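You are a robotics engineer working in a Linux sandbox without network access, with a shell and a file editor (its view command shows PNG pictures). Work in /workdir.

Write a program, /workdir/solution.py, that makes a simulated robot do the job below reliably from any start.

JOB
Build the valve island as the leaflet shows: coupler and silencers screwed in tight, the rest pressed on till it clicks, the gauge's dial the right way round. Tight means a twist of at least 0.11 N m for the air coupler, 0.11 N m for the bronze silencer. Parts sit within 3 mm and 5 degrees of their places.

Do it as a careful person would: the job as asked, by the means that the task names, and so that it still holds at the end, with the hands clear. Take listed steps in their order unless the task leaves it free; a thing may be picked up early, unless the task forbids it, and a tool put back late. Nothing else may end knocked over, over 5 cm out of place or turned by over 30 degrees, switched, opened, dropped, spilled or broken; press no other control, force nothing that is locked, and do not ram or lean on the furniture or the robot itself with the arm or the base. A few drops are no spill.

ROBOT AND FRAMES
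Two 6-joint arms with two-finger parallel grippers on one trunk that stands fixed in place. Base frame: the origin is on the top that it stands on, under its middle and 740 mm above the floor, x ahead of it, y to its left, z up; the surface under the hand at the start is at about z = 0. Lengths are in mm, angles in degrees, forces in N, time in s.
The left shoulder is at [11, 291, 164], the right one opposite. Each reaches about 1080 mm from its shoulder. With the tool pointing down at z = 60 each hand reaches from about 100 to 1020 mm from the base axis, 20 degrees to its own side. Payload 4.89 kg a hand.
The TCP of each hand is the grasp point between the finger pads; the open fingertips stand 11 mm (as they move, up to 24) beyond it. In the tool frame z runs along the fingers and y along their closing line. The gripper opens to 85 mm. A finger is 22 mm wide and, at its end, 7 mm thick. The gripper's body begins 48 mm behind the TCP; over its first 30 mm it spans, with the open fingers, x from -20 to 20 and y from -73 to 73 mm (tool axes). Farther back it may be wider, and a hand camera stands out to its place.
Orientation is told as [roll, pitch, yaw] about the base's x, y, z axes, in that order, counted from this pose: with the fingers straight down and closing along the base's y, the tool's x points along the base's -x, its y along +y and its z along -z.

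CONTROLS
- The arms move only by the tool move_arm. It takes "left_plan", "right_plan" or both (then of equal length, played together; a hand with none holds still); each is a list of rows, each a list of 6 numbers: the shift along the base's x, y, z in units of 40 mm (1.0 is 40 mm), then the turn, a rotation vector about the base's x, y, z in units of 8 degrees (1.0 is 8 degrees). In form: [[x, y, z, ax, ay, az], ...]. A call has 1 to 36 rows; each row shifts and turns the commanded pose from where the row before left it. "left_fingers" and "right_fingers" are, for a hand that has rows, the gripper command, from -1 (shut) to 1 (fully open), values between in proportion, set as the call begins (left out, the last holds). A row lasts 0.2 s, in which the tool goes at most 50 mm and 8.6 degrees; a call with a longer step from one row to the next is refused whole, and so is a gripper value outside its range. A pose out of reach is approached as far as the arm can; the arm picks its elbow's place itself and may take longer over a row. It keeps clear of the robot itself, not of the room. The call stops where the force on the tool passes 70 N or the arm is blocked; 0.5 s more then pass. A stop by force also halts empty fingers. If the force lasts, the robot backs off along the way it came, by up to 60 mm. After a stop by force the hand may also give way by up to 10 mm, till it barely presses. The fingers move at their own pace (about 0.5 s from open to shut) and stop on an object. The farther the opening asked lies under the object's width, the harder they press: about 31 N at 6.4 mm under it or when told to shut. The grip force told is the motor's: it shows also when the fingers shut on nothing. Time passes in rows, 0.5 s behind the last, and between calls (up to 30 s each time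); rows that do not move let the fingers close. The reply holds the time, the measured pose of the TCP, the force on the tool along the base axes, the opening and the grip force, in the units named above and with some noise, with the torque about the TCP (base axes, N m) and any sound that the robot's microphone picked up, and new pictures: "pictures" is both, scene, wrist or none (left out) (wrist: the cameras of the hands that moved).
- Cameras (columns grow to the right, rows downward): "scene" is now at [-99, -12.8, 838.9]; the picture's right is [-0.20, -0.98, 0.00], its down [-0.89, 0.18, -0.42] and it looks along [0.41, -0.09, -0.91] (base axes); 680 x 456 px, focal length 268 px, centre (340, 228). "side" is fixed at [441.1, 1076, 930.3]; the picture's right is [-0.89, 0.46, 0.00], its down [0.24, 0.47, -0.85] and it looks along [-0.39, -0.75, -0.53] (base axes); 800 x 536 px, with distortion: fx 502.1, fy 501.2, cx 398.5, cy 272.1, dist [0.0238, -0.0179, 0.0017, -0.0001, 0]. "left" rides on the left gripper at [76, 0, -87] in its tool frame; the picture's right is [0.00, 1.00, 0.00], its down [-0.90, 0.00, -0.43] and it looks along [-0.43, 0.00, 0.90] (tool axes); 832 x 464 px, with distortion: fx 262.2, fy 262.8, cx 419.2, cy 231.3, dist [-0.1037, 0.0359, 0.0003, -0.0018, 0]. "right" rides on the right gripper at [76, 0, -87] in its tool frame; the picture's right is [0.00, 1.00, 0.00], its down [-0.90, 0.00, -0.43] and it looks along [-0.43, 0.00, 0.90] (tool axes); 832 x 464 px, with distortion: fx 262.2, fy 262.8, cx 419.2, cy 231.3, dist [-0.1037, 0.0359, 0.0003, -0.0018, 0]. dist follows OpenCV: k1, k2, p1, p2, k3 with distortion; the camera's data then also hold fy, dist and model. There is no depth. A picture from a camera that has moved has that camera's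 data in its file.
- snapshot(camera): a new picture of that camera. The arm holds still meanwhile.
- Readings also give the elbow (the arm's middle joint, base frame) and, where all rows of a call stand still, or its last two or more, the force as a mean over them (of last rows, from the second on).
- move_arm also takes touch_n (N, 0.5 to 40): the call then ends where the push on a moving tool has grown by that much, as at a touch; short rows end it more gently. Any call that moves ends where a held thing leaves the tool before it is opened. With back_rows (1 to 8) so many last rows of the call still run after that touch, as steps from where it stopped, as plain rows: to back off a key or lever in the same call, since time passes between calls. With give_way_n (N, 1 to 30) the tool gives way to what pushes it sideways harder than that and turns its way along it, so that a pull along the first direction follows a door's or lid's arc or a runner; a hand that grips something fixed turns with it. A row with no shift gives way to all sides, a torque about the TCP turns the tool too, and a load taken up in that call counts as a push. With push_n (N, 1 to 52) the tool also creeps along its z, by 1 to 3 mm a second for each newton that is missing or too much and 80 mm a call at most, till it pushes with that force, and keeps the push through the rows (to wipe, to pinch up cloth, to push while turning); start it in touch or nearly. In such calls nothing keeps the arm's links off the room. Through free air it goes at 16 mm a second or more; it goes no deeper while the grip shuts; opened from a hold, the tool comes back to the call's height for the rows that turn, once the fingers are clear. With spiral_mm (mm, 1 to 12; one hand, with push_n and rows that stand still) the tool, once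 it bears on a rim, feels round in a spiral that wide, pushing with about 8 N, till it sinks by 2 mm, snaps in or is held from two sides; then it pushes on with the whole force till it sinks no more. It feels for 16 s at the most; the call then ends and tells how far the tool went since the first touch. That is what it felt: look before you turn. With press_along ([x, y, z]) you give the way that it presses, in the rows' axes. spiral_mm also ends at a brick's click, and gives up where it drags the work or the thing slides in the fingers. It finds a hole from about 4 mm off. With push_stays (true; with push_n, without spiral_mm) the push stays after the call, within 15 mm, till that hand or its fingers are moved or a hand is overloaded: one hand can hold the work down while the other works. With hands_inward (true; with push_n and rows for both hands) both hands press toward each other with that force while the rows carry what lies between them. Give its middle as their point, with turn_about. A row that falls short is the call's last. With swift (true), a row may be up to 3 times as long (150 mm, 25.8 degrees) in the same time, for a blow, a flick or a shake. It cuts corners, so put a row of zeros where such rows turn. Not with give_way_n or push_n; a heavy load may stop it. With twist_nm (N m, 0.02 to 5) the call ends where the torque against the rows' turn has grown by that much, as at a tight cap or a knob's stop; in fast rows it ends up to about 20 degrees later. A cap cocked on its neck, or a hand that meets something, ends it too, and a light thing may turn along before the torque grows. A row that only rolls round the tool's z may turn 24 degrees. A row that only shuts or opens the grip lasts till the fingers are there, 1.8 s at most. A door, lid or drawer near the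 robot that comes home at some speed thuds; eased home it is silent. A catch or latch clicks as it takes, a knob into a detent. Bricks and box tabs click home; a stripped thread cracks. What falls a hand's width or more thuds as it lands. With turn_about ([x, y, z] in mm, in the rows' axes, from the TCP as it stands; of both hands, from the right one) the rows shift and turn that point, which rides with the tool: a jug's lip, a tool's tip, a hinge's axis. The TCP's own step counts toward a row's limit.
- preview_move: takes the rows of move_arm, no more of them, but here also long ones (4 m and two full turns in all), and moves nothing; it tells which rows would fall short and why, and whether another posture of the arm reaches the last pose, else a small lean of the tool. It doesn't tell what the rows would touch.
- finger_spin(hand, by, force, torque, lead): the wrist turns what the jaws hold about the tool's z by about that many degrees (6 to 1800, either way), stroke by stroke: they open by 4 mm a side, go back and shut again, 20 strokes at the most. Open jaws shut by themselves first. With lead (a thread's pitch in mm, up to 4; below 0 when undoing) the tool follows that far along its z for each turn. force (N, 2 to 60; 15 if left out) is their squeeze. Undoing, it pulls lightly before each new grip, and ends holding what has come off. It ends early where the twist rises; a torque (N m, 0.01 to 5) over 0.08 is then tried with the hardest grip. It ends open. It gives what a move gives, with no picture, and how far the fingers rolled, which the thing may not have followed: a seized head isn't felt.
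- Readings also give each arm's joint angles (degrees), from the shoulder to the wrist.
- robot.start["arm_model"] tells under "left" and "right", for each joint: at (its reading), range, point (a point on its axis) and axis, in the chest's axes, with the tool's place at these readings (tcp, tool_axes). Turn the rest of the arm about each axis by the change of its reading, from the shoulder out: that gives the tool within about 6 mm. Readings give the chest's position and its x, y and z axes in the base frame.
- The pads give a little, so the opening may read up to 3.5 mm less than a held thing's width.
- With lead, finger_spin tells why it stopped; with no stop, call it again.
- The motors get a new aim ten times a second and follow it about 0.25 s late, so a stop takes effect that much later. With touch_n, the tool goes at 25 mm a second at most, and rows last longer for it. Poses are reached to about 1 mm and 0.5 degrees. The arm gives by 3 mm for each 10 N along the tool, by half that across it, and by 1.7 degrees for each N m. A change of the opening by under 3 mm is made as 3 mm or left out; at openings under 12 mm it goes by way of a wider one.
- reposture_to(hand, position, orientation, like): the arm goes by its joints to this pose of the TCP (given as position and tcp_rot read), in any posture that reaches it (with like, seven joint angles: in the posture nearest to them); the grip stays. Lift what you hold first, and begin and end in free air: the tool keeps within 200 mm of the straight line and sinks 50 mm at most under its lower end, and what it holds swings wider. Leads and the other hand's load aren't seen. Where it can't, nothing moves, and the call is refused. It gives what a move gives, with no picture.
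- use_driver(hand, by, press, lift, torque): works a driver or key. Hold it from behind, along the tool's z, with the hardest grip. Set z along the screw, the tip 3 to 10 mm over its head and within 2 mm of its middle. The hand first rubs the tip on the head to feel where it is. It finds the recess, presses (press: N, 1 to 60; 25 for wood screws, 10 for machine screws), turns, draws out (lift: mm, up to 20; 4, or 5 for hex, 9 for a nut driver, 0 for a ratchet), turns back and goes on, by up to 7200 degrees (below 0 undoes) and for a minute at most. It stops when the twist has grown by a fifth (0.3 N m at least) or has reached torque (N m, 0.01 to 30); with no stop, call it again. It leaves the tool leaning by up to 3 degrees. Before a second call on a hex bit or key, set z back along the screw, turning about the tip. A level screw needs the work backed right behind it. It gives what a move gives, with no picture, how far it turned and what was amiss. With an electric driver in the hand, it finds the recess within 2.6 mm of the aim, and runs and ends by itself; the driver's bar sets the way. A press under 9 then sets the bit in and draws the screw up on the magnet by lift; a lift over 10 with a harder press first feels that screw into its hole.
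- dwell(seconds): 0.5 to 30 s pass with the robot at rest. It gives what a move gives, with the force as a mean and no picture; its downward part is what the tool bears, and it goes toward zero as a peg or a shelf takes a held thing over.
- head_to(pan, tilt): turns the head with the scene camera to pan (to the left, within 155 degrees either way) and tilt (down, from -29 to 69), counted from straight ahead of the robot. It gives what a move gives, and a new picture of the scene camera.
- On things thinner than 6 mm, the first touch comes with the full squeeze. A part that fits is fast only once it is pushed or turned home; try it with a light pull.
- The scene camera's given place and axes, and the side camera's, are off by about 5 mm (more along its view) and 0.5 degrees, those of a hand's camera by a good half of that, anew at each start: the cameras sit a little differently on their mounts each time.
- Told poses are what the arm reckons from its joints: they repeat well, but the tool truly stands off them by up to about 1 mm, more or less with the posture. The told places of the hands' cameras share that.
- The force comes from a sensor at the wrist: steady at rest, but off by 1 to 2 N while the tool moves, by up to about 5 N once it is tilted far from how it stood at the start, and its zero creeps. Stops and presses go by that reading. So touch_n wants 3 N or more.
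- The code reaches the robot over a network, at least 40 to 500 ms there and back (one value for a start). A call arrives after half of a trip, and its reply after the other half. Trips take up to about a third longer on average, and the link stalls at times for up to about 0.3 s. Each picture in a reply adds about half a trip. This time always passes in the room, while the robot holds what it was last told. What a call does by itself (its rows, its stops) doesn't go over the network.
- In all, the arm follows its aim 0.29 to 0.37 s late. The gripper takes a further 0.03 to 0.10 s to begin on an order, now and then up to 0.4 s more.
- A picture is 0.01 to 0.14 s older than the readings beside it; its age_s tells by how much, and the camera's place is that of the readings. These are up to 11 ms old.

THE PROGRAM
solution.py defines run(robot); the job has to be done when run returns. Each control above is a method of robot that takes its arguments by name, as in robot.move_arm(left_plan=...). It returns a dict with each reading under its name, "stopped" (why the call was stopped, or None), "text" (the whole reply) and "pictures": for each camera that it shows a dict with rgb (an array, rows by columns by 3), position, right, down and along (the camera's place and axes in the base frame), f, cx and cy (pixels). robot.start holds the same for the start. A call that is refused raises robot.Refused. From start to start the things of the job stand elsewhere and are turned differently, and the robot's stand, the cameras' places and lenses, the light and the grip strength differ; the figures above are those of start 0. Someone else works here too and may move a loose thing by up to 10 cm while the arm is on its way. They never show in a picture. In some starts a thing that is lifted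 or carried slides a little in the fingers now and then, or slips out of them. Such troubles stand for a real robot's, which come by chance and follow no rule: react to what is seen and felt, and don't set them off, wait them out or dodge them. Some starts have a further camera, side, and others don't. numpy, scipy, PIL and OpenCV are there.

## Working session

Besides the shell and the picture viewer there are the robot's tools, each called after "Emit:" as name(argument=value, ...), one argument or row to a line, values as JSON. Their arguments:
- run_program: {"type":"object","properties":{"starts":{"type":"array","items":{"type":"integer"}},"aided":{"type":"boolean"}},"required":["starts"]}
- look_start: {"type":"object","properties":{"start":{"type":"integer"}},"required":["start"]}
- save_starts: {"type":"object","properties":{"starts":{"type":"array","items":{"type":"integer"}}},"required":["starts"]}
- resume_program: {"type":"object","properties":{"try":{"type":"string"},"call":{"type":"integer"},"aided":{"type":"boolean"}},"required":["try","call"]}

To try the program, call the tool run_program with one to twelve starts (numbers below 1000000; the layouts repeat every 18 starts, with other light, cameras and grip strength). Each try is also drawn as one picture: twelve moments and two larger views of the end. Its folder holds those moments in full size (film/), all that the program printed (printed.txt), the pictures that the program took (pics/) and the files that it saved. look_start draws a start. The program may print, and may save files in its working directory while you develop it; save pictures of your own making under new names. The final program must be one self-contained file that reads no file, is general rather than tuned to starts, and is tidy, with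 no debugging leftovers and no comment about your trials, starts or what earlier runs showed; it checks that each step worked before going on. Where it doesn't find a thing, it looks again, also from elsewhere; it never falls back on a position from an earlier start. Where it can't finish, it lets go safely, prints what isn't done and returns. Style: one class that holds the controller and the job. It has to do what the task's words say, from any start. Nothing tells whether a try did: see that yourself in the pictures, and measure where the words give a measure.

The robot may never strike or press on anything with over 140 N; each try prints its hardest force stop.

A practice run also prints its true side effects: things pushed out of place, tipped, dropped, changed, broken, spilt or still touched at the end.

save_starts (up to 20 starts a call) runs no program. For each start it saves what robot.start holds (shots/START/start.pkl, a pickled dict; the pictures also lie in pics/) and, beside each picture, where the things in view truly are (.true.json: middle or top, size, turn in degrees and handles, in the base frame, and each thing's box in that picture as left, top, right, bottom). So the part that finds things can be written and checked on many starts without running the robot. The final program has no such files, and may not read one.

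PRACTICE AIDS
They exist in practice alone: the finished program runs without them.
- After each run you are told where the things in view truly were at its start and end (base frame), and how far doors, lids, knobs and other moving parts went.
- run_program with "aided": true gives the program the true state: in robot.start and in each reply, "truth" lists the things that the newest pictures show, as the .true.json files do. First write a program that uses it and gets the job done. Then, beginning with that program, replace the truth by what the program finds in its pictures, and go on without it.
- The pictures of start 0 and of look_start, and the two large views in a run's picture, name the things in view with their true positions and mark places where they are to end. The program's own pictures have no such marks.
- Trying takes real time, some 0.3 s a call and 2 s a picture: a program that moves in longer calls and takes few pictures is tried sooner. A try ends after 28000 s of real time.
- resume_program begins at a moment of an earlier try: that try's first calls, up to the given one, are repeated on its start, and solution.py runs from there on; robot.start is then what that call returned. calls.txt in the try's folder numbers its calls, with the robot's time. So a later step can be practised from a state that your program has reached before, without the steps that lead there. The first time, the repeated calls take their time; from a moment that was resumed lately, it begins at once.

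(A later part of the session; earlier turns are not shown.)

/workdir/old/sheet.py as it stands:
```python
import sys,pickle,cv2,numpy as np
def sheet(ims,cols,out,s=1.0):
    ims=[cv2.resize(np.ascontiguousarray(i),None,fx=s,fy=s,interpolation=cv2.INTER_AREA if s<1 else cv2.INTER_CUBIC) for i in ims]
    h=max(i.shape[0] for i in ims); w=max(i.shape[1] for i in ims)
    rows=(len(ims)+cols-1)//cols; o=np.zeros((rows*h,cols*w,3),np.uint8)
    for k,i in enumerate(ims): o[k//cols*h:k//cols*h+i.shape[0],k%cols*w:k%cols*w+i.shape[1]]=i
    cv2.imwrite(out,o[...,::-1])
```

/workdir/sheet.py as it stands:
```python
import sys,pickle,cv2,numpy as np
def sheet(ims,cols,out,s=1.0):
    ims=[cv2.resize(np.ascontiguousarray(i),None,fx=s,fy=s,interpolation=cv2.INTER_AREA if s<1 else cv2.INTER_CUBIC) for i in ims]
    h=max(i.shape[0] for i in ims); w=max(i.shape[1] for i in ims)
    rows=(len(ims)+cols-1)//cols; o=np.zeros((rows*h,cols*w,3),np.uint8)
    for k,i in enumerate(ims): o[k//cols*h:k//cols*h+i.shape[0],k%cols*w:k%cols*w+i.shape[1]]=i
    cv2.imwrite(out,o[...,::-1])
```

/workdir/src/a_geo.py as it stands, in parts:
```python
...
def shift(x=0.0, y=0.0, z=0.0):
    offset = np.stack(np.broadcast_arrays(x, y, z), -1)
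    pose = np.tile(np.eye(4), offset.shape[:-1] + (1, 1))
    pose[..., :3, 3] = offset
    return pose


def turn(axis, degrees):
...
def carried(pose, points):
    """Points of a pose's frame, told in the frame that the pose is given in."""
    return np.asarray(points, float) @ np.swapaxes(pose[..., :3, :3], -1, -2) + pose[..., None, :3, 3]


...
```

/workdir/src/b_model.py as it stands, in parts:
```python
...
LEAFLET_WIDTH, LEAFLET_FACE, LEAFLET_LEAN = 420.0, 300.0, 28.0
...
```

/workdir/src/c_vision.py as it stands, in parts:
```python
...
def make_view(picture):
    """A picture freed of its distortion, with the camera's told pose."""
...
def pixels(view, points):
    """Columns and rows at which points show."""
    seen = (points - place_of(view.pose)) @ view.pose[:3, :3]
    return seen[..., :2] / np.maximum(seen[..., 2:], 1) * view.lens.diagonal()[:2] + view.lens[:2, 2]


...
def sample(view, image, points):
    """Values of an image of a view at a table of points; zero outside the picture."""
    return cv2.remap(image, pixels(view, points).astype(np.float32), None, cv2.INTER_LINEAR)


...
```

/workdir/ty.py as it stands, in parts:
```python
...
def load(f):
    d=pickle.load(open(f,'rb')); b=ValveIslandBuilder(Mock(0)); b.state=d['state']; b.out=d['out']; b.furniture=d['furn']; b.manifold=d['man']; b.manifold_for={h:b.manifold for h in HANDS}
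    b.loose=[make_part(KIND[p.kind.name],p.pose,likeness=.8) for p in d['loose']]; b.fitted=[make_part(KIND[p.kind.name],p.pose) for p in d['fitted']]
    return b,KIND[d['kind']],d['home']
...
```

Emit:
run_program(
  starts=[198,199,200,201,202,203,204,205],
)

```text
start 198: the program ran to its end; ended at 1463 s after 497 calls; force stops 0; side effects: none; picture: runs/028_start198/film.png
truly, at the start (base frame, mm): air coupler middle [323.0, -284.0, 11.0], turned -114.0 degrees; bronze silencer middle [362.0, -370.0, 34.0], turned 90.0 degrees; bronze silencer middle [416.0, -442.0, 10.0], turned -100.0 degrees; orange solenoid valve middle [469.0, 284.0, 12.0], turned 149.0 degrees; blue solenoid valve middle [173.0, 204.0, 12.0], turned -28.0 degrees; green solenoid valve middle [198.0, 305.0, 12.0], turned -121.0 degrees; blue solenoid valve middle [297.0, 220.0, 12.0], turned 127.0 degrees; green solenoid valve middle [436.0, 116.0, 12.0], turned 88.0 degrees; push-in fitting middle [452.0, -46.0, 8.0], turned -101.0 degrees; push-in fitting middle [424.0, -262.0, 8.0], turned -7.0 degrees; push-in fitting middle [480.0, -349.0, 8.0], turned -180.0 degrees; push-in fitting middle [160.0, -204.0, 8.0], turned -142.0 degrees; push-in fitting middle [349.0, -506.0, 8.0], turned 113.0 degrees; pressure gauge middle [300.0, -417.0, 28.0], turned -90.0 degrees; leaflet middle [618.0, -62.0, 133.0], turned -88.0 degrees
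truly, at the end (base frame, mm): air coupler middle [276.0, 58.0, 53.0], turned -137.0 degrees; bronze silencer middle [278.0, -238.0, 50.0], turned 123.0 degrees; bronze silencer middle [344.0, -238.0, 50.0], turned 22.0 degrees; orange solenoid valve middle [330.0, 10.0, 62.0], turned -89.0 degrees; blue solenoid valve middle [330.0, -140.0, 62.0], turned -90.0 degrees; green solenoid valve middle [330.0, -189.0, 62.0], turned -90.0 degrees; blue solenoid valve middle [330.0, -40.0, 62.0], turned -90.0 degrees; green solenoid valve middle [330.0, -90.0, 62.0], turned -89.0 degrees; push-in fitting middle [270.0, -40.0, 42.0], turned 112.0 degrees; push-in fitting middle [270.0, 10.0, 42.0], turned -80.0 degrees; push-in fitting middle [270.0, -140.0, 42.0], turned -56.0 degrees; push-in fitting middle [270.0, -90.0, 42.0], turned 169.0 degrees; push-in fitting middle [270.0, -190.0, 42.0], turned -145.0 degrees; pressure gauge middle [344.0, 58.0, 44.0], turned -90.0 degrees

start 199: the program ran to its end; ended at 1609 s after 562 calls; force stops 0; side effects: none; picture: runs/028_start199/film.png
truly, at the start (base frame, mm): air coupler middle [454.0, -247.0, 11.0], turned 26.0 degrees; bronze silencer middle [408.0, -283.0, 10.0], turned 31.0 degrees; bronze silencer middle [367.0, -350.0, 10.0], turned -99.0 degrees; orange solenoid valve middle [369.0, 395.0, 12.0], turned -152.0 degrees; blue solenoid valve middle [129.0, 235.0, 12.0], turned 108.0 degrees; green solenoid valve middle [225.0, 293.0, 12.0], turned -143.0 degrees; blue solenoid valve middle [427.0, 276.0, 12.0], turned 5.0 degrees; green solenoid valve middle [509.0, 352.0, 12.0], turned -7.0 degrees; push-in fitting middle [431.0, -79.0, 8.0], turned 69.0 degrees; push-in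 fitting middle [158.0, -266.0, 8.0], turned -175.0 degrees; push-in fitting middle [440.0, -145.0, 8.0], turned 31.0 degrees; push-in fitting middle [173.0, -20.0, 8.0], turned -84.0 degrees; push-in fitting middle [215.0, 66.0, 8.0], turned 118.0 degrees; pressure gauge middle [203.0, -425.0, 19.0], turned -23.0 degrees; leaflet middle [610.0, -16.0, 133.0], turned -92.0 degrees; burnt punch middle [280.0, 505.0, 35.0], turned 90.0 degrees
truly, at the end (base frame, mm): air coupler middle [276.0, 158.0, 53.0], turned -175.0 degrees; bronze silencer middle [278.0, -138.0, 50.0], turned 126.0 degrees; bronze silencer middle [344.0, -138.0, 50.0], turned -166.0 degrees; orange solenoid valve middle [330.0, 109.0, 62.0], turned -90.0 degrees; blue solenoid valve middle [330.0, -41.0, 62.0], turned -89.0 degrees; green solenoid valve middle [330.0, 10.0, 62.0], turned -90.0 degrees; blue solenoid valve middle [330.0, 60.0, 62.0], turned -90.0 degrees; green solenoid valve middle [330.0, -90.0, 62.0], turned -90.0 degrees; push-in fitting middle [270.0, 110.0, 42.0], turned -116.0 degrees; push-in fitting middle [270.0, -90.0, 42.0], turned -92.0 degrees; push-in fitting middle [270.0, -40.0, 42.0], turned -94.0 degrees; push-in fitting middle [270.0, 10.0, 42.0], turned -64.0 degrees; push-in fitting middle [270.0, 60.0, 42.0], turned 56.0 degrees; pressure gauge middle [344.0, 158.0, 44.0], turned -90.0 degrees

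start 200: the program ran to its end; ended at 1709 s after 552 calls; force stops 0; side effects: none; picture: runs/028_start200/film.png
truly, at the start (base frame, mm): air coupler middle [427.0, -223.0, 11.0], turned 17.0 degrees; bronze silencer middle [362.0, -270.0, 34.0], turned 90.0 degrees; bronze silencer middle [323.0, -368.0, 10.0], turned -137.0 degrees; orange solenoid valve middle [379.0, 362.0, 12.0], turned 179.0 degrees; blue solenoid valve middle [134.0, 194.0, 12.0], turned -29.0 degrees; green solenoid valve middle [180.0, 303.0, 12.0], turned 124.0 degrees; blue solenoid valve middle [376.0, 230.0, 12.0], turned 71.0 degrees; green solenoid valve middle [483.0, 320.0, 12.0], turned -109.0 degrees; push-in fitting middle [268.0, -184.0, 10.0], turned -177.0 degrees; push-in fitting middle [204.0, 15.0, 8.0], turned -9.0 degrees; push-in fitting middle [444.0, -57.0, 8.0], turned 86.0 degrees; push-in fitting middle [217.0, 67.0, 8.0], turned -29.0 degrees; push-in fitting middle [436.0, -300.0, 8.0], turned 147.0 degrees; pressure gauge middle [254.0, -423.0, 19.0], turned -49.0 degrees; leaflet middle [610.0, 2.0, 133.0], turned -88.0 degrees
truly, at the end (base frame, mm): air coupler middle [276.0, 158.0, 53.0], turned -119.0 degrees; bronze silencer middle [278.0, -138.0, 50.0], turned 112.0 degrees; bronze silencer middle [344.0, -138.0, 50.0], turned 7.0 degrees; orange solenoid valve middle [330.0, 110.0, 62.0], turned -90.0 degrees; blue solenoid valve middle [330.0, -40.0, 62.0], turned -90.0 degrees; green solenoid valve middle [330.0, 10.0, 62.0], turned -90.0 degrees; blue solenoid valve middle [330.0, 60.0, 62.0], turned -89.0 degrees; green solenoid valve middle [330.0, -90.0, 62.0], turned -90.0 degrees; push-in fitting middle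 [270.0, -90.0, 42.0], turned -92.0 degrees; push-in fitting middle [270.0, 110.0, 42.0], turned -179.0 degrees; push-in fitting middle [270.0, 10.0, 42.0], turned -25.0 degrees; push-in fitting middle [270.0, 60.0, 42.0], turned -79.0 degrees; push-in fitting middle [270.0, -40.0, 42.0], turned 157.0 degrees; pressure gauge middle [344.0, 158.0, 44.0], turned -91.0 degrees

start 201: the program ran to its end; ended at 1383 s after 491 calls; force stops 0; side effects: none; picture: runs/028_start201/film.png
truly, at the start (base frame, mm): air coupler middle [436.0, -250.0, 11.0], turned 53.0 degrees; bronze silencer middle [440.0, -289.0, 10.0], turned 164.0 degrees; bronze silencer middle [399.0, -376.0, 10.0], turned 33.0 degrees; orange solenoid valve middle [430.0, 314.0, 12.0], turned -115.0 degrees; blue solenoid valve middle [177.0, 243.0, 12.0], turned -64.0 degrees; green solenoid valve middle [239.0, 373.0, 12.0], turned -51.0 degrees; blue solenoid valve middle [431.0, 231.0, 12.0], turned -98.0 degrees; green solenoid valve middle [563.0, 318.0, 12.0], turned -95.0 degrees; push-in fitting middle [166.0, -315.0, 8.0], turned -82.0 degrees; push-in fitting middle [171.0, -3.0, 8.0], turned -106.0 degrees; push-in fitting middle [116.0, -114.0, 8.0], turned 93.0 degrees; push-in fitting middle [418.0, -82.0, 8.0], turned 144.0 degrees; push-in fitting middle [195.0, -48.0, 8.0], turned -8.0 degrees; pressure gauge middle [326.0, -403.0, 19.0], turned -4.0 degrees; leaflet middle [604.0, -33.0, 133.0], turned -96.0 degrees; die spring middle [310.0, 652.0, 58.0], turned -90.0 degrees
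truly, at the end (base frame, mm): air coupler middle [276.0, 158.0, 53.0], turned -76.0 degrees; bronze silencer middle [278.0, -138.0, 50.0], turned -94.0 degrees; bronze silencer middle [344.0, -138.0, 50.0], turned 5.0 degrees; orange solenoid valve middle [330.0, 110.0, 62.0], turned -90.0 degrees; blue solenoid valve middle [330.0, -40.0, 62.0], turned -90.0 degrees; green solenoid valve middle [330.0, 10.0, 62.0], turned -90.0 degrees; blue solenoid valve middle [330.0, 60.0, 62.0], turned -90.0 degrees; green solenoid valve middle [330.0, -90.0, 62.0], turned -90.0 degrees; push-in fitting middle [270.0, -90.0, 42.0], turned -2.0 degrees; push-in fitting middle [270.0, 60.0, 42.0], turned -116.0 degrees; push-in fitting middle [270.0, -40.0, 42.0], turned -91.0 degrees; push-in fitting middle [270.0, 110.0, 42.0], turned 132.0 degrees; push-in fitting middle [270.0, 10.0, 42.0], turned 100.0 degrees; pressure gauge middle [344.0, 158.0, 44.0], turned -90.0 degrees

start 202: the program ran to its end; ended at 1584 s after 556 calls; force stops 0; side effects: none; picture: runs/028_start202/film.png
truly, at the start (base frame, mm): air coupler middle [414.0, -291.0, 11.0], turned 163.0 degrees; bronze silencer middle [423.0, -342.0, 10.0], turned 59.0 degrees; bronze silencer middle [407.0, -418.0, 10.0], turned -177.0 degrees; orange solenoid valve middle [403.0, 350.0, 12.0], turned 141.0 degrees; blue solenoid valve middle [278.0, 189.0, 12.0], turned 149.0 degrees; green solenoid valve middle [178.0, 276.0, 12.0], turned -37.0 degrees; blue solenoid valve middle [448.0, 156.0, 12.0], turned -42.0 degrees; green solenoid valve middle [502.0, 267.0, 12.0], turned -104.0 degrees; push-in fitting middle [325.0, -274.0, 10.0], turned -51.0 degrees; push-in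 fitting middle [453.0, -204.0, 8.0], turned -4.0 degrees; push-in fitting middle [153.0, -56.0, 8.0], turned -62.0 degrees; push-in fitting middle [206.0, -169.0, 8.0], turned -18.0 degrees; pressure gauge middle [462.0, -441.0, 19.0], turned -95.0 degrees; leaflet middle [613.0, -60.0, 133.0], turned -92.0 degrees
truly, at the end (base frame, mm): air coupler middle [276.0, 58.0, 53.0], turned -135.0 degrees; bronze silencer middle [278.0, -238.0, 50.0], turned -135.0 degrees; bronze silencer middle [344.0, -238.0, 50.0], turned -39.0 degrees; orange solenoid valve middle [330.0, 10.0, 62.0], turned -89.0 degrees; blue solenoid valve middle [330.0, -40.0, 62.0], turned -90.0 degrees; green solenoid valve middle [330.0, -89.0, 63.0], turned -89.0 degrees; blue solenoid valve middle [330.0, -140.0, 62.0], turned -91.0 degrees; green solenoid valve middle [329.0, -190.0, 63.0], turned -89.0 degrees; push-in fitting middle [270.0, -190.0, 42.0], turned 22.0 degrees; push-in fitting middle [270.0, -140.0, 42.0], turned -3.0 degrees; push-in fitting middle [270.0, 10.0, 42.0], turned 85.0 degrees; push-in fitting middle [270.0, -40.0, 42.0], turned 4.0 degrees; push-in fitting middle [270.0, -90.0, 42.0], turned -105.0 degrees; pressure gauge middle [344.0, 58.0, 44.0], turned -90.0 degrees

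start 203: the program ran to its end; ended at 1604 s after 560 calls; force stops 0; side effects: none; picture: runs/028_start203/film.png
truly, at the start (base frame, mm): air coupler middle [326.0, -175.0, 11.0], turned -87.0 degrees; bronze silencer middle [362.0, -270.0, 34.0], turned 90.0 degrees; bronze silencer middle [369.0, -356.0, 10.0], turned -79.0 degrees; orange solenoid valve middle [278.0, 258.0, 12.0], turned -175.0 degrees; blue solenoid valve middle [106.0, 208.0, 12.0], turned 165.0 degrees; green solenoid valve middle [411.0, 436.0, 12.0], turned -53.0 degrees; blue solenoid valve middle [417.0, 211.0, 12.0], turned 0.0 degrees; green solenoid valve middle [458.0, 322.0, 12.0], turned -42.0 degrees; push-in fitting middle [416.0, -261.0, 8.0], turned 76.0 degrees; push-in fitting middle [431.0, -141.0, 8.0], turned -145.0 degrees; push-in fitting middle [390.0, 117.0, 9.0], turned -3.0 degrees; pressure gauge middle [268.0, -431.0, 19.0], turned -87.0 degrees; leaflet middle [600.0, 11.0, 133.0], turned -87.0 degrees
truly, at the end (base frame, mm): air coupler middle [276.0, 158.0, 53.0], turned 164.0 degrees; bronze silencer middle [278.0, -138.0, 50.0], turned 63.0 degrees; bronze silencer middle [344.0, -138.0, 50.0], turned -131.0 degrees; orange solenoid valve middle [330.0, 110.0, 62.0], turned -91.0 degrees; blue solenoid valve middle [330.0, -40.0, 62.0], turned -90.0 degrees; green solenoid valve middle [330.0, -90.0, 62.0], turned -90.0 degrees; blue solenoid valve middle [330.0, 60.0, 62.0], turned -89.0 degrees; green solenoid valve middle [330.0, 10.0, 62.0], turned -89.0 degrees; push-in fitting middle [270.0, -40.0, 42.0], turned 46.0 degrees; push-in fitting middle [270.0, 110.0, 42.0], turned -82.0 degrees; push-in fitting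 middle [270.0, 10.0, 42.0], turned 21.0 degrees; push-in fitting middle [270.0, -90.0, 42.0], turned 6.0 degrees; push-in fitting middle [270.0, 60.0, 42.0], turned 138.0 degrees; pressure gauge middle [344.0, 158.0, 44.0], turned -90.0 degrees

start 204: the program ran to its end; ended at 1784 s after 586 calls; force stops 0; side effects: none; picture: runs/028_start204/film.png
truly, at the start (base frame, mm): air coupler middle [369.0, -270.0, 11.0], turned 112.0 degrees; bronze silencer middle [389.0, -339.0, 10.0], turned -121.0 degrees; bronze silencer middle [300.0, -460.0, 10.0], turned -136.0 degrees; orange solenoid valve middle [313.0, 329.0, 12.0], turned -33.0 degrees; blue solenoid valve middle [193.0, 210.0, 12.0], turned 14.0 degrees; green solenoid valve middle [165.0, 312.0, 12.0], turned -140.0 degrees; blue solenoid valve middle [302.0, 176.0, 26.0], turned -72.0 degrees; green solenoid valve middle [392.0, 122.0, 12.0], turned 146.0 degrees; push-in fitting middle [491.0, -370.0, 8.0], turned -79.0 degrees; push-in fitting middle [115.0, -36.0, 8.0], turned -59.0 degrees; push-in fitting middle [247.0, -487.0, 8.0], turned 93.0 degrees; push-in fitting middle [61.0, -106.0, 8.0], turned 129.0 degrees; push-in fitting middle [392.0, -126.0, 8.0], turned -59.0 degrees; pressure gauge middle [250.0, -367.0, 28.0], turned -90.0 degrees; leaflet middle [573.0, -26.0, 133.0], turned -89.0 degrees
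truly, at the end (base frame, mm): air coupler middle [226.0, 108.0, 53.0], turned -62.0 degrees; bronze silencer middle [228.0, -188.0, 50.0], turned -3.0 degrees; bronze silencer middle [294.0, -188.0, 50.0], turned -90.0 degrees; orange solenoid valve middle [280.0, 60.0, 62.0], turned -90.0 degrees; blue solenoid valve middle [280.0, -90.0, 62.0], turned -90.0 degrees; green solenoid valve middle [280.0, -140.0, 62.0], turned -90.0 degrees; blue solenoid valve middle [280.0, 10.0, 62.0], turned -89.0 degrees; green solenoid valve middle [280.0, -40.0, 62.0], turned -90.0 degrees; push-in fitting middle [220.0, -90.0, 42.0], turned -9.0 degrees; push-in fitting middle [220.0, 10.0, 42.0], turned -58.0 degrees; push-in fitting middle [220.0, -140.0, 42.0], turned 105.0 degrees; push-in fitting middle [220.0, -40.0, 42.0], turned -131.0 degrees; push-in fitting middle [220.0, 60.0, 42.0], turned -76.0 degrees; pressure gauge middle [294.0, 108.0, 44.0], turned -91.0 degrees

start 205: the program ran to its end; ended at 1564 s after 576 calls; force stops 0; side effects: none; picture: runs/028_start205/film.png
truly, at the start (base frame, mm): air coupler middle [353.0, -424.0, 11.0], turned -120.0 degrees; bronze silencer middle [388.0, -520.0, 10.0], turned -35.0 degrees; bronze silencer middle [371.0, -590.0, 10.0], turned -163.0 degrees; orange solenoid valve middle [423.0, 153.0, 12.0], turned -158.0 degrees; blue solenoid valve middle [181.0, -19.0, 12.0], turned -58.0 degrees; green solenoid valve middle [241.0, 137.0, 12.0], turned -107.0 degrees; blue solenoid valve middle [380.0, -66.0, 12.0], turned -44.0 degrees; green solenoid valve middle [481.0, 12.0, 12.0], turned -159.0 degrees; push-in fitting middle [402.0, -316.0, 8.0], turned 3.0 degrees;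 push-in fitting middle [343.0, -510.0, 8.0], turned -94.0 degrees; push-in fitting middle [98.0, -615.0, 8.0], turned 101.0 degrees; push-in fitting middle [17.0, -282.0, 8.0], turned -40.0 degrees; push-in fitting middle [403.0, -216.0, 8.0], turned 46.0 degrees; pressure gauge middle [304.0, -661.0, 19.0], turned -8.0 degrees; leaflet middle [556.0, -288.0, 133.0], turned -87.0 degrees
truly, at the end (base frame, mm): air coupler middle [226.0, -92.0, 53.0], turned -117.0 degrees; bronze silencer middle [228.0, -388.0, 50.0], turned 70.0 degrees; bronze silencer middle [294.0, -388.0, 50.0], turned 174.0 degrees; orange solenoid valve middle [280.0, -140.0, 62.0], turned -90.0 degrees; blue solenoid valve middle [280.0, -290.0, 62.0], turned -90.0 degrees; green solenoid valve middle [280.0, -340.0, 62.0], turned -90.0 degrees; blue solenoid valve middle [280.0, -190.0, 62.0], turned -90.0 degrees; green solenoid valve middle [280.0, -240.0, 62.0], turned -90.0 degrees; push-in fitting middle [220.0, -140.0, 42.0], turned -47.0 degrees; push-in fitting middle [220.0, -290.0, 42.0], turned -25.0 degrees; push-in fitting middle [220.0, -340.0, 42.0], turned 48.0 degrees; push-in fitting middle [220.0, -240.0, 42.0], turned 64.0 degrees; push-in fitting middle [220.0, -190.0, 42.0], turned 160.0 degrees; pressure gauge middle [294.0, -92.0, 44.0], turned -90.0 degrees
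```

```bash
cd /workdir; wc -c runs/028_*/printed.txt | tail -1; ls runs/028_start204 ; ls runs/028_start204/film; ls runs/028_start204/pics | wc -l; awk '{$1="";$2="";print}' runs/028_start204/calls.txt | sort | uniq -c; for f in runs/028_*/calls.txt; do grep -c finger_spin $f; done | tr '\n' ' '; ls runs/028_start204/pics | head -3; cat runs/028_start204/pics/$(ls runs/028_start204/pics | grep json | head -1) | head -c 600
```

```text
0 total
calls.txt
film
film.png
pics
printed.txt
solution.py
00_0s.png
01_46s.png
02_95s.png
03_144s.png
04_221s.png
05_395s.png
06_560s.png
07_809s.png
08_1107s.png
09_1361s.png
10_1591s.png
11_1784s.png
242
      4   s finger_spin
    465   s move_arm
    117   s snapshot
4 5 4 4 5 4 4 6 000_left.json
000_left.png
000_right.json
{"position": [438.4, 222.8, 420.8], "right": [-0.0004, 1.0, -0.0008], "down": [0.903, 0.0006, 0.4296], "along": [0.4296, -0.0005, -0.903], "f": 262.2, "cx": 419.2, "cy": 231.3, "fy": 262.8, "dist": [-0.1037, 0.0359, 0.0003, -0.0018, 0], "model": "radial", "age_s": 0.023}
```

View /workdir/runs/028_start204/film.png

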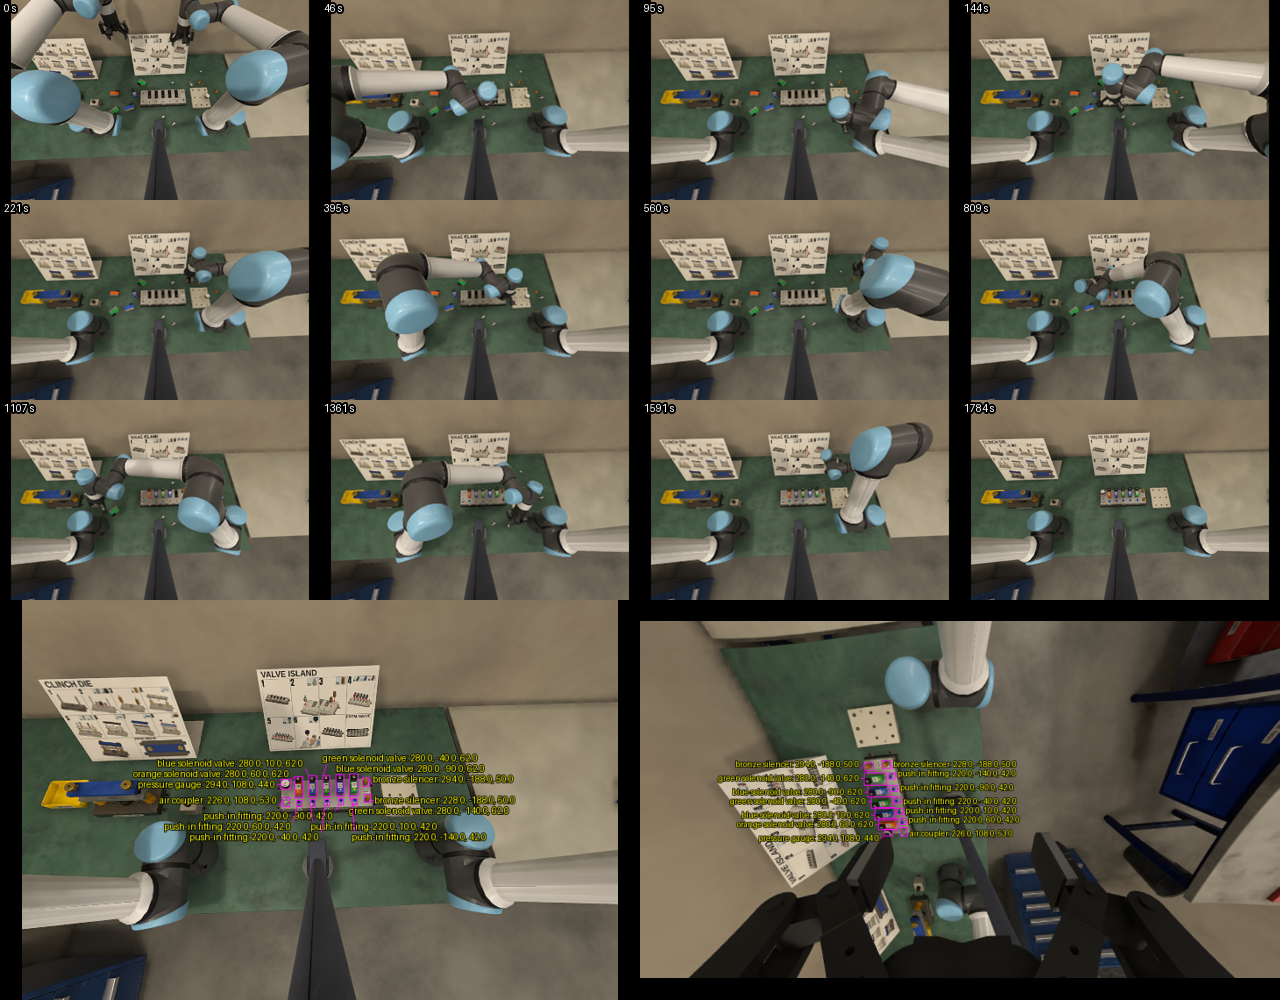

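```bash
cd /workdir; cat > t32.py <<'E'
from vw import *
import json
LEAF={198:(618,-62,-88),199:(610,-16,-92),200:(610,2,-88),201:(604,-33,-96),202:(613,-60,-92),203:(600,11,-87),204:(573,-26,-89),205:(556,-288,-87)}
out=[]
for s,(x,y,a) in LEAF.items():
    F=shift(x,y)@turn('z',a+90)@shift(-96)@turn('y',LEAFLET_LEAN); v,u=np.mgrid[300:0:-.8,210:-210:-.8]; pts=carried(F,np.stack([0*u,u,v],-1)); best=None
    for f in sorted(glob.glob('runs/028_start%d/pics/*.json'%s))[:60]:
        p=json.load(open(f))
        if 'dist' not in p or 'side' in f or 'scene' in f: continue
        p['rgb']=cv2.imread(f[:-4]+'png'); w=make_view(p); px=pixels(w,pts[::20,::20]); ok=((px>0)&(px<[832,290])).all(-1).mean()
        area=cv2.contourArea(np.float32([px[0,0],px[0,-1],px[-1,-1],px[-1,0]]))*(ok>.95)
        if best is None or area>best[0]: best=(area,w)
    out.append(cv2.resize(sample(best[1],best[1].rgb,pts),(420,300)))
cv2.imwrite('v/leaf8.png',np.vstack([np.hstack(out[:4]),np.hstack(out[4:])]))
E
python t32.py; rm -rf runs/*/pics
```

```text
(no output)
```

View /workdir/v/leaf8.png

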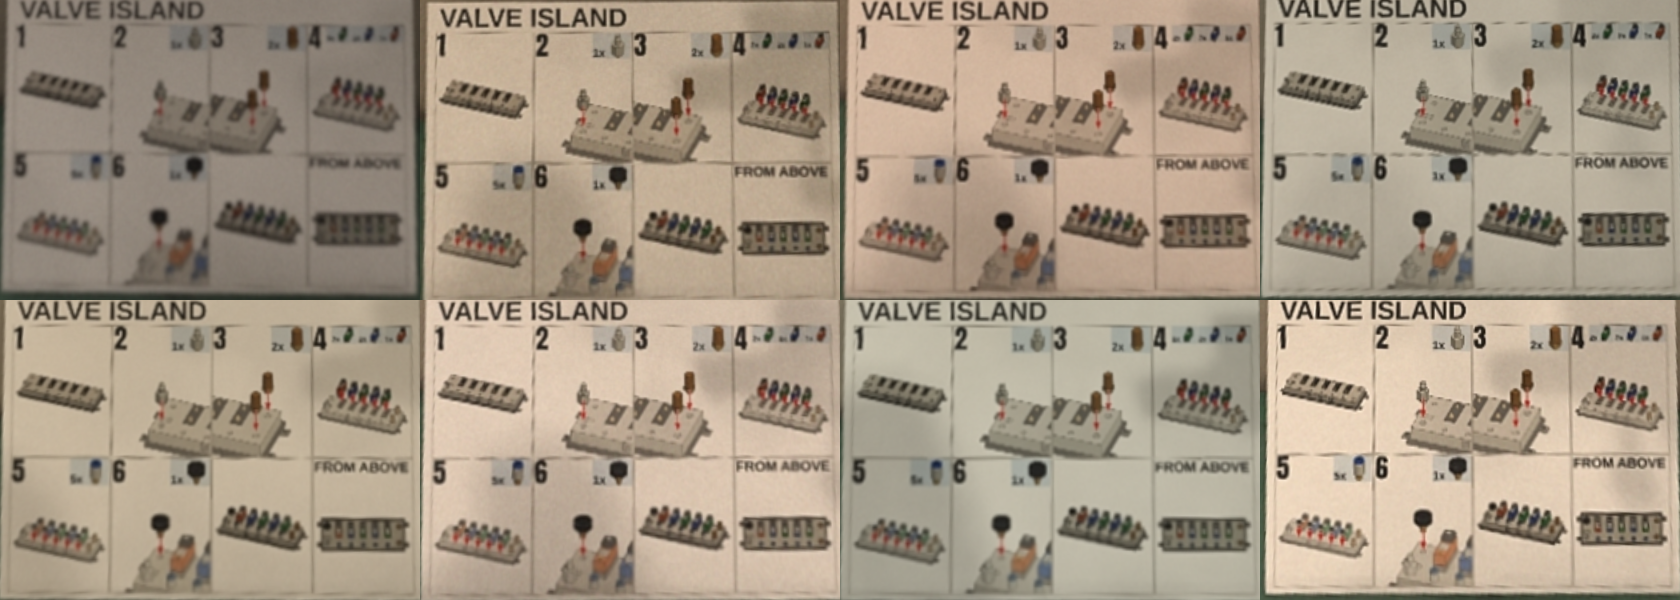

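Emit:
run_program(
  starts=[206,207,208,209,210],
)

```text
start 206: the program ran to its end; ended at 1505 s after 557 calls; force stops 0; side effects: none; picture: runs/029_start206/film.png
truly, at the start (base frame, mm): air coupler middle [437.0, -233.0, 11.0], turned 3.0 degrees; bronze silencer middle [414.0, -334.0, 10.0], turned -166.0 degrees; bronze silencer middle [428.0, -423.0, 10.0], turned 177.0 degrees; orange solenoid valve middle [427.0, 300.0, 12.0], turned -87.0 degrees; blue solenoid valve middle [99.0, 72.0, 12.0], turned 25.0 degrees; green solenoid valve middle [190.0, 269.0, 12.0], turned 58.0 degrees; blue solenoid valve middle [358.0, 175.0, 12.0], turned -105.0 degrees; green solenoid valve middle [541.0, 197.0, 12.0], turned -58.0 degrees; push-in fitting middle [425.0, -79.0, 8.0], turned -103.0 degrees; push-in fitting middle [402.0, -379.0, 8.0], turned 150.0 degrees; push-in fitting middle [502.0, -389.0, 8.0], turned -73.0 degrees; push-in fitting middle [441.0, -303.0, 8.0], turned 152.0 degrees; pressure gauge middle [300.0, -417.0, 28.0], turned -90.0 degrees; leaflet middle [582.0, -102.0, 133.0], turned -87.0 degrees
truly, at the end (base frame, mm): air coupler middle [276.0, 58.0, 53.0], turned -101.0 degrees; bronze silencer middle [278.0, -238.0, 50.0], turned 176.0 degrees; bronze silencer middle [344.0, -238.0, 50.0], turned 179.0 degrees; orange solenoid valve middle [329.0, 10.0, 62.0], turned -91.0 degrees; blue solenoid valve middle [330.0, -139.0, 62.0], turned -90.0 degrees; green solenoid valve middle [330.0, -190.0, 62.0], turned -91.0 degrees; blue solenoid valve middle [330.0, -40.0, 62.0], turned -90.0 degrees; green solenoid valve middle [330.0, -90.0, 62.0], turned -90.0 degrees; push-in fitting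 middle [270.0, 10.0, 42.0], turned -25.0 degrees; push-in fitting middle [270.0, -40.0, 42.0], turned -134.0 degrees; push-in fitting middle [270.0, -140.0, 42.0], turned -75.0 degrees; push-in fitting middle [270.0, -190.0, 42.0], turned 155.0 degrees; push-in fitting middle [270.0, -90.0, 42.0], turned 76.0 degrees; pressure gauge middle [344.0, 58.0, 44.0], turned -89.0 degrees

start 207: the program ran to its end; ended at 1602 s after 549 calls; force stops 0; side effects: none; picture: runs/029_start207/film.png
truly, at the start (base frame, mm): air coupler middle [400.0, -116.0, 11.0], turned 39.0 degrees; bronze silencer middle [381.0, -184.0, 10.0], turned -70.0 degrees; bronze silencer middle [398.0, -285.0, 10.0], turned 175.0 degrees; orange solenoid valve middle [397.0, 385.0, 12.0], turned -50.0 degrees; blue solenoid valve middle [170.0, 189.0, 12.0], turned -49.0 degrees; green solenoid valve middle [54.0, 278.0, 12.0], turned -91.0 degrees; blue solenoid valve middle [254.0, 291.0, 26.0], turned -92.0 degrees; green solenoid valve middle [513.0, 249.0, 12.0], turned 6.0 degrees; push-in fitting middle [104.0, -167.0, 8.0], turned -122.0 degrees; push-in fitting middle [187.0, -105.0, 8.0], turned -164.0 degrees; push-in fitting middle [191.0, 1.0, 8.0], turned -158.0 degrees; push-in fitting middle [132.0, -316.0, 8.0], turned 43.0 degrees; push-in fitting middle [318.0, -403.0, 8.0], turned -28.0 degrees; pressure gauge middle [300.0, -317.0, 28.0], turned -90.0 degrees; leaflet middle [550.0, -62.0, 133.0], turned -88.0 degrees
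truly, at the end (base frame, mm): air coupler middle [276.0, 158.0, 53.0], turned -44.0 degrees; bronze silencer middle [278.0, -138.0, 50.0], turned -109.0 degrees; bronze silencer middle [344.0, -138.0, 50.0], turned -141.0 degrees; orange solenoid valve middle [330.0, 110.0, 62.0], turned -90.0 degrees; blue solenoid valve middle [330.0, -40.0, 62.0], turned -89.0 degrees; green solenoid valve middle [330.0, -90.0, 62.0], turned -89.0 degrees; blue solenoid valve middle [330.0, 60.0, 62.0], turned -90.0 degrees; green solenoid valve middle [330.0, 10.0, 62.0], turned -90.0 degrees; push-in fitting middle [270.0, 10.0, 42.0], turned 89.0 degrees; push-in fitting middle [270.0, 110.0, 42.0], turned 109.0 degrees; push-in fitting middle [270.0, 60.0, 42.0], turned 37.0 degrees; push-in fitting middle [270.0, -40.0, 42.0], turned -41.0 degrees; push-in fitting middle [270.0, -90.0, 42.0], turned -82.0 degrees; pressure gauge middle [344.0, 158.0, 44.0], turned -90.0 degrees

start 208: the program ran to its end; ended at 1593 s after 544 calls; force stops 0; side effects: none; picture: runs/029_start208/film.png
truly, at the start (base frame, mm): air coupler middle [464.0, -232.0, 11.0], turned -77.0 degrees; bronze silencer middle [425.0, -365.0, 10.0], turned -70.0 degrees; bronze silencer middle [420.0, -493.0, 10.0], turned 2.0 degrees; orange solenoid valve middle [381.0, 291.0, 12.0], turned -38.0 degrees; blue solenoid valve middle [176.0, -73.0, 12.0], turned -155.0 degrees; green solenoid valve middle [137.0, 114.0, 12.0], turned -104.0 degrees; blue solenoid valve middle [458.0, 108.0, 26.0], turned -74.0 degrees; green solenoid valve middle [333.0, 175.0, 12.0], turned 64.0 degrees; push-in fitting middle [427.0, -206.0, 8.0], turned 179.0 degrees; push-in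 fitting middle [139.0, -180.0, 8.0], turned -36.0 degrees; push-in fitting middle [444.0, -81.0, 8.0], turned -150.0 degrees; push-in fitting middle [236.0, -212.0, 11.0], turned 154.0 degrees; pressure gauge middle [334.0, -445.0, 19.0], turned 87.0 degrees; leaflet middle [620.0, -62.0, 133.0], turned -92.0 degrees; burnt punch middle [280.0, 405.0, 35.0], turned 90.0 degrees
truly, at the end (base frame, mm): air coupler middle [276.0, 58.0, 53.0], turned -130.0 degrees; bronze silencer middle [278.0, -238.0, 50.0], turned 3.0 degrees; bronze silencer middle [344.0, -238.0, 50.0], turned 49.0 degrees; orange solenoid valve middle [330.0, 10.0, 62.0], turned -89.0 degrees; blue solenoid valve middle [330.0, -140.0, 62.0], turned -89.0 degrees; green solenoid valve middle [330.0, -90.0, 62.0], turned -90.0 degrees; blue solenoid valve middle [330.0, -40.0, 62.0], turned -90.0 degrees; green solenoid valve middle [330.0, -190.0, 62.0], turned -89.0 degrees; push-in fitting middle [270.0, 10.0, 42.0], turned -138.0 degrees; push-in fitting middle [270.0, -90.0, 42.0], turned 100.0 degrees; push-in fitting middle [270.0, -190.0, 42.0], turned 87.0 degrees; push-in fitting middle [270.0, -40.0, 42.0], turned 56.0 degrees; push-in fitting middle [270.0, -140.0, 42.0], turned -18.0 degrees; pressure gauge middle [344.0, 58.0, 44.0], turned -91.0 degrees

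start 209: the program ran to its end; ended at 1656 s after 579 calls; force stops 0; side effects: none; picture: runs/029_start209/film.png
truly, at the start (base frame, mm): air coupler middle [371.0, -702.0, 11.0], turned -21.0 degrees; bronze silencer middle [365.0, -749.0, 10.0], turned -1.0 degrees; bronze silencer middle [338.0, -841.0, 10.0], turned -57.0 degrees; orange solenoid valve middle [201.0, -184.0, 12.0], turned 163.0 degrees; blue solenoid valve middle [26.0, -218.0, 12.0], turned -9.0 degrees; green solenoid valve middle [74.0, -108.0, 12.0], turned -127.0 degrees; blue solenoid valve middle [298.0, -148.0, 26.0], turned -72.0 degrees; green solenoid valve middle [385.0, -250.0, 12.0], turned 155.0 degrees; push-in fitting middle [449.0, -714.0, 8.0], turned -83.0 degrees; push-in fitting middle [314.0, -901.0, 8.0], turned 139.0 degrees; push-in fitting middle [102.0, -564.0, 8.0], turned 137.0 degrees; push-in fitting middle [371.0, -354.0, 8.0], turned -18.0 degrees; push-in fitting middle [422.0, -846.0, 8.0], turned -79.0 degrees; pressure gauge middle [250.0, -767.0, 28.0], turned -90.0 degrees; thumb nut middle [260.0, 202.0, 151.0], turned -90.0 degrees; burnt punch middle [230.0, 55.0, 35.0], turned 90.0 degrees
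truly, at the end (base frame, mm): air coupler middle [226.0, -292.0, 53.0], turned 120.0 degrees; bronze silencer middle [228.0, -588.0, 50.0], turned -99.0 degrees; bronze silencer middle [294.0, -588.0, 50.0], turned 106.0 degrees; orange solenoid valve middle [280.0, -340.0, 62.0], turned -90.0 degrees; blue solenoid valve middle [280.0, -490.0, 62.0], turned -90.0 degrees; green solenoid valve middle [280.0, -540.0, 62.0], turned -90.0 degrees; blue solenoid valve middle [280.0, -390.0, 62.0], turned -89.0 degrees; green solenoid valve middle [280.0, -440.0, 62.0], turned -89.0 degrees; push-in fitting middle [220.0, -440.0, 42.0], turned 180.0 degrees; push-in fitting middle [220.0, -540.0, 42.0], turned 59.0 degrees; push-in fitting middle [220.0, -340.0, 42.0], turned -149.0 degrees; push-in fitting middle [220.0, -390.0, 42.0], turned 16.0 degrees; push-in fitting middle [220.0, -490.0, 42.0], turned 163.0 degrees; pressure gauge middle [294.0, -292.0, 44.0], turned -89.0 degrees

start 210: the program ran to its end; ended at 1931 s after 682 calls; force stops 0; side effects: none; picture: runs/029_start210/film.png
truly, at the start (base frame, mm): air coupler middle [392.0, -645.0, 11.0], turned -107.0 degrees; bronze silencer middle [400.0, -756.0, 10.0], turned 92.0 degrees; bronze silencer middle [359.0, -778.0, 10.0], turned -11.0 degrees; orange solenoid valve middle [409.0, -74.0, 12.0], turned -48.0 degrees; blue solenoid valve middle [130.0, -256.0, 12.0], turned -163.0 degrees; green solenoid valve middle [127.0, -74.0, 12.0], turned 177.0 degrees; blue solenoid valve middle [277.0, -187.0, 12.0], turned -6.0 degrees; green solenoid valve middle [419.0, -377.0, 12.0], turned 151.0 degrees; push-in fitting middle [154.0, -761.0, 8.0], turned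 69.0 degrees; push-in fitting middle [331.0, -838.0, 8.0], turned 166.0 degrees; push-in fitting middle [80.0, -823.0, 8.0], turned 154.0 degrees; push-in fitting middle [211.0, -855.0, 8.0], turned 114.0 degrees; push-in fitting middle [138.0, -643.0, 8.0], turned 33.0 degrees; pressure gauge middle [260.0, -795.0, 19.0], turned -72.0 degrees; leaflet middle [549.0, 290.0, 133.0], turned -90.0 degrees; thumb nut middle [260.0, 202.0, 151.0], turned -90.0 degrees
truly, at the end (base frame, mm): air coupler middle [226.0, -292.0, 53.0], turned 4.0 degrees; bronze silencer middle [228.0, -588.0, 50.0], turned 84.0 degrees; bronze silencer middle [294.0, -588.0, 50.0], turned 17.0 degrees; orange solenoid valve middle [280.0, -340.0, 62.0], turned -90.0 degrees; blue solenoid valve middle [280.0, -490.0, 62.0], turned -90.0 degrees; green solenoid valve middle [280.0, -540.0, 62.0], turned -90.0 degrees; blue solenoid valve middle [280.0, -389.0, 63.0], turned -90.0 degrees; green solenoid valve middle [280.0, -440.0, 62.0], turned -90.0 degrees; push-in fitting middle [220.0, -390.0, 42.0], turned 49.0 degrees; push-in fitting middle [220.0, -440.0, 42.0], turned -147.0 degrees; push-in fitting middle [220.0, -540.0, 42.0], turned -49.0 degrees; push-in fitting middle [220.0, -490.0, 42.0], turned 129.0 degrees; push-in fitting middle [220.0, -340.0, 42.0], turned 147.0 degrees; pressure gauge middle [294.0, -292.0, 44.0], turned -90.0 degrees
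```

```bash
cd /workdir; rm -rf runs/*/pics; wc -c runs/029_*/printed.txt | tail -1
```

```text
0 total
```

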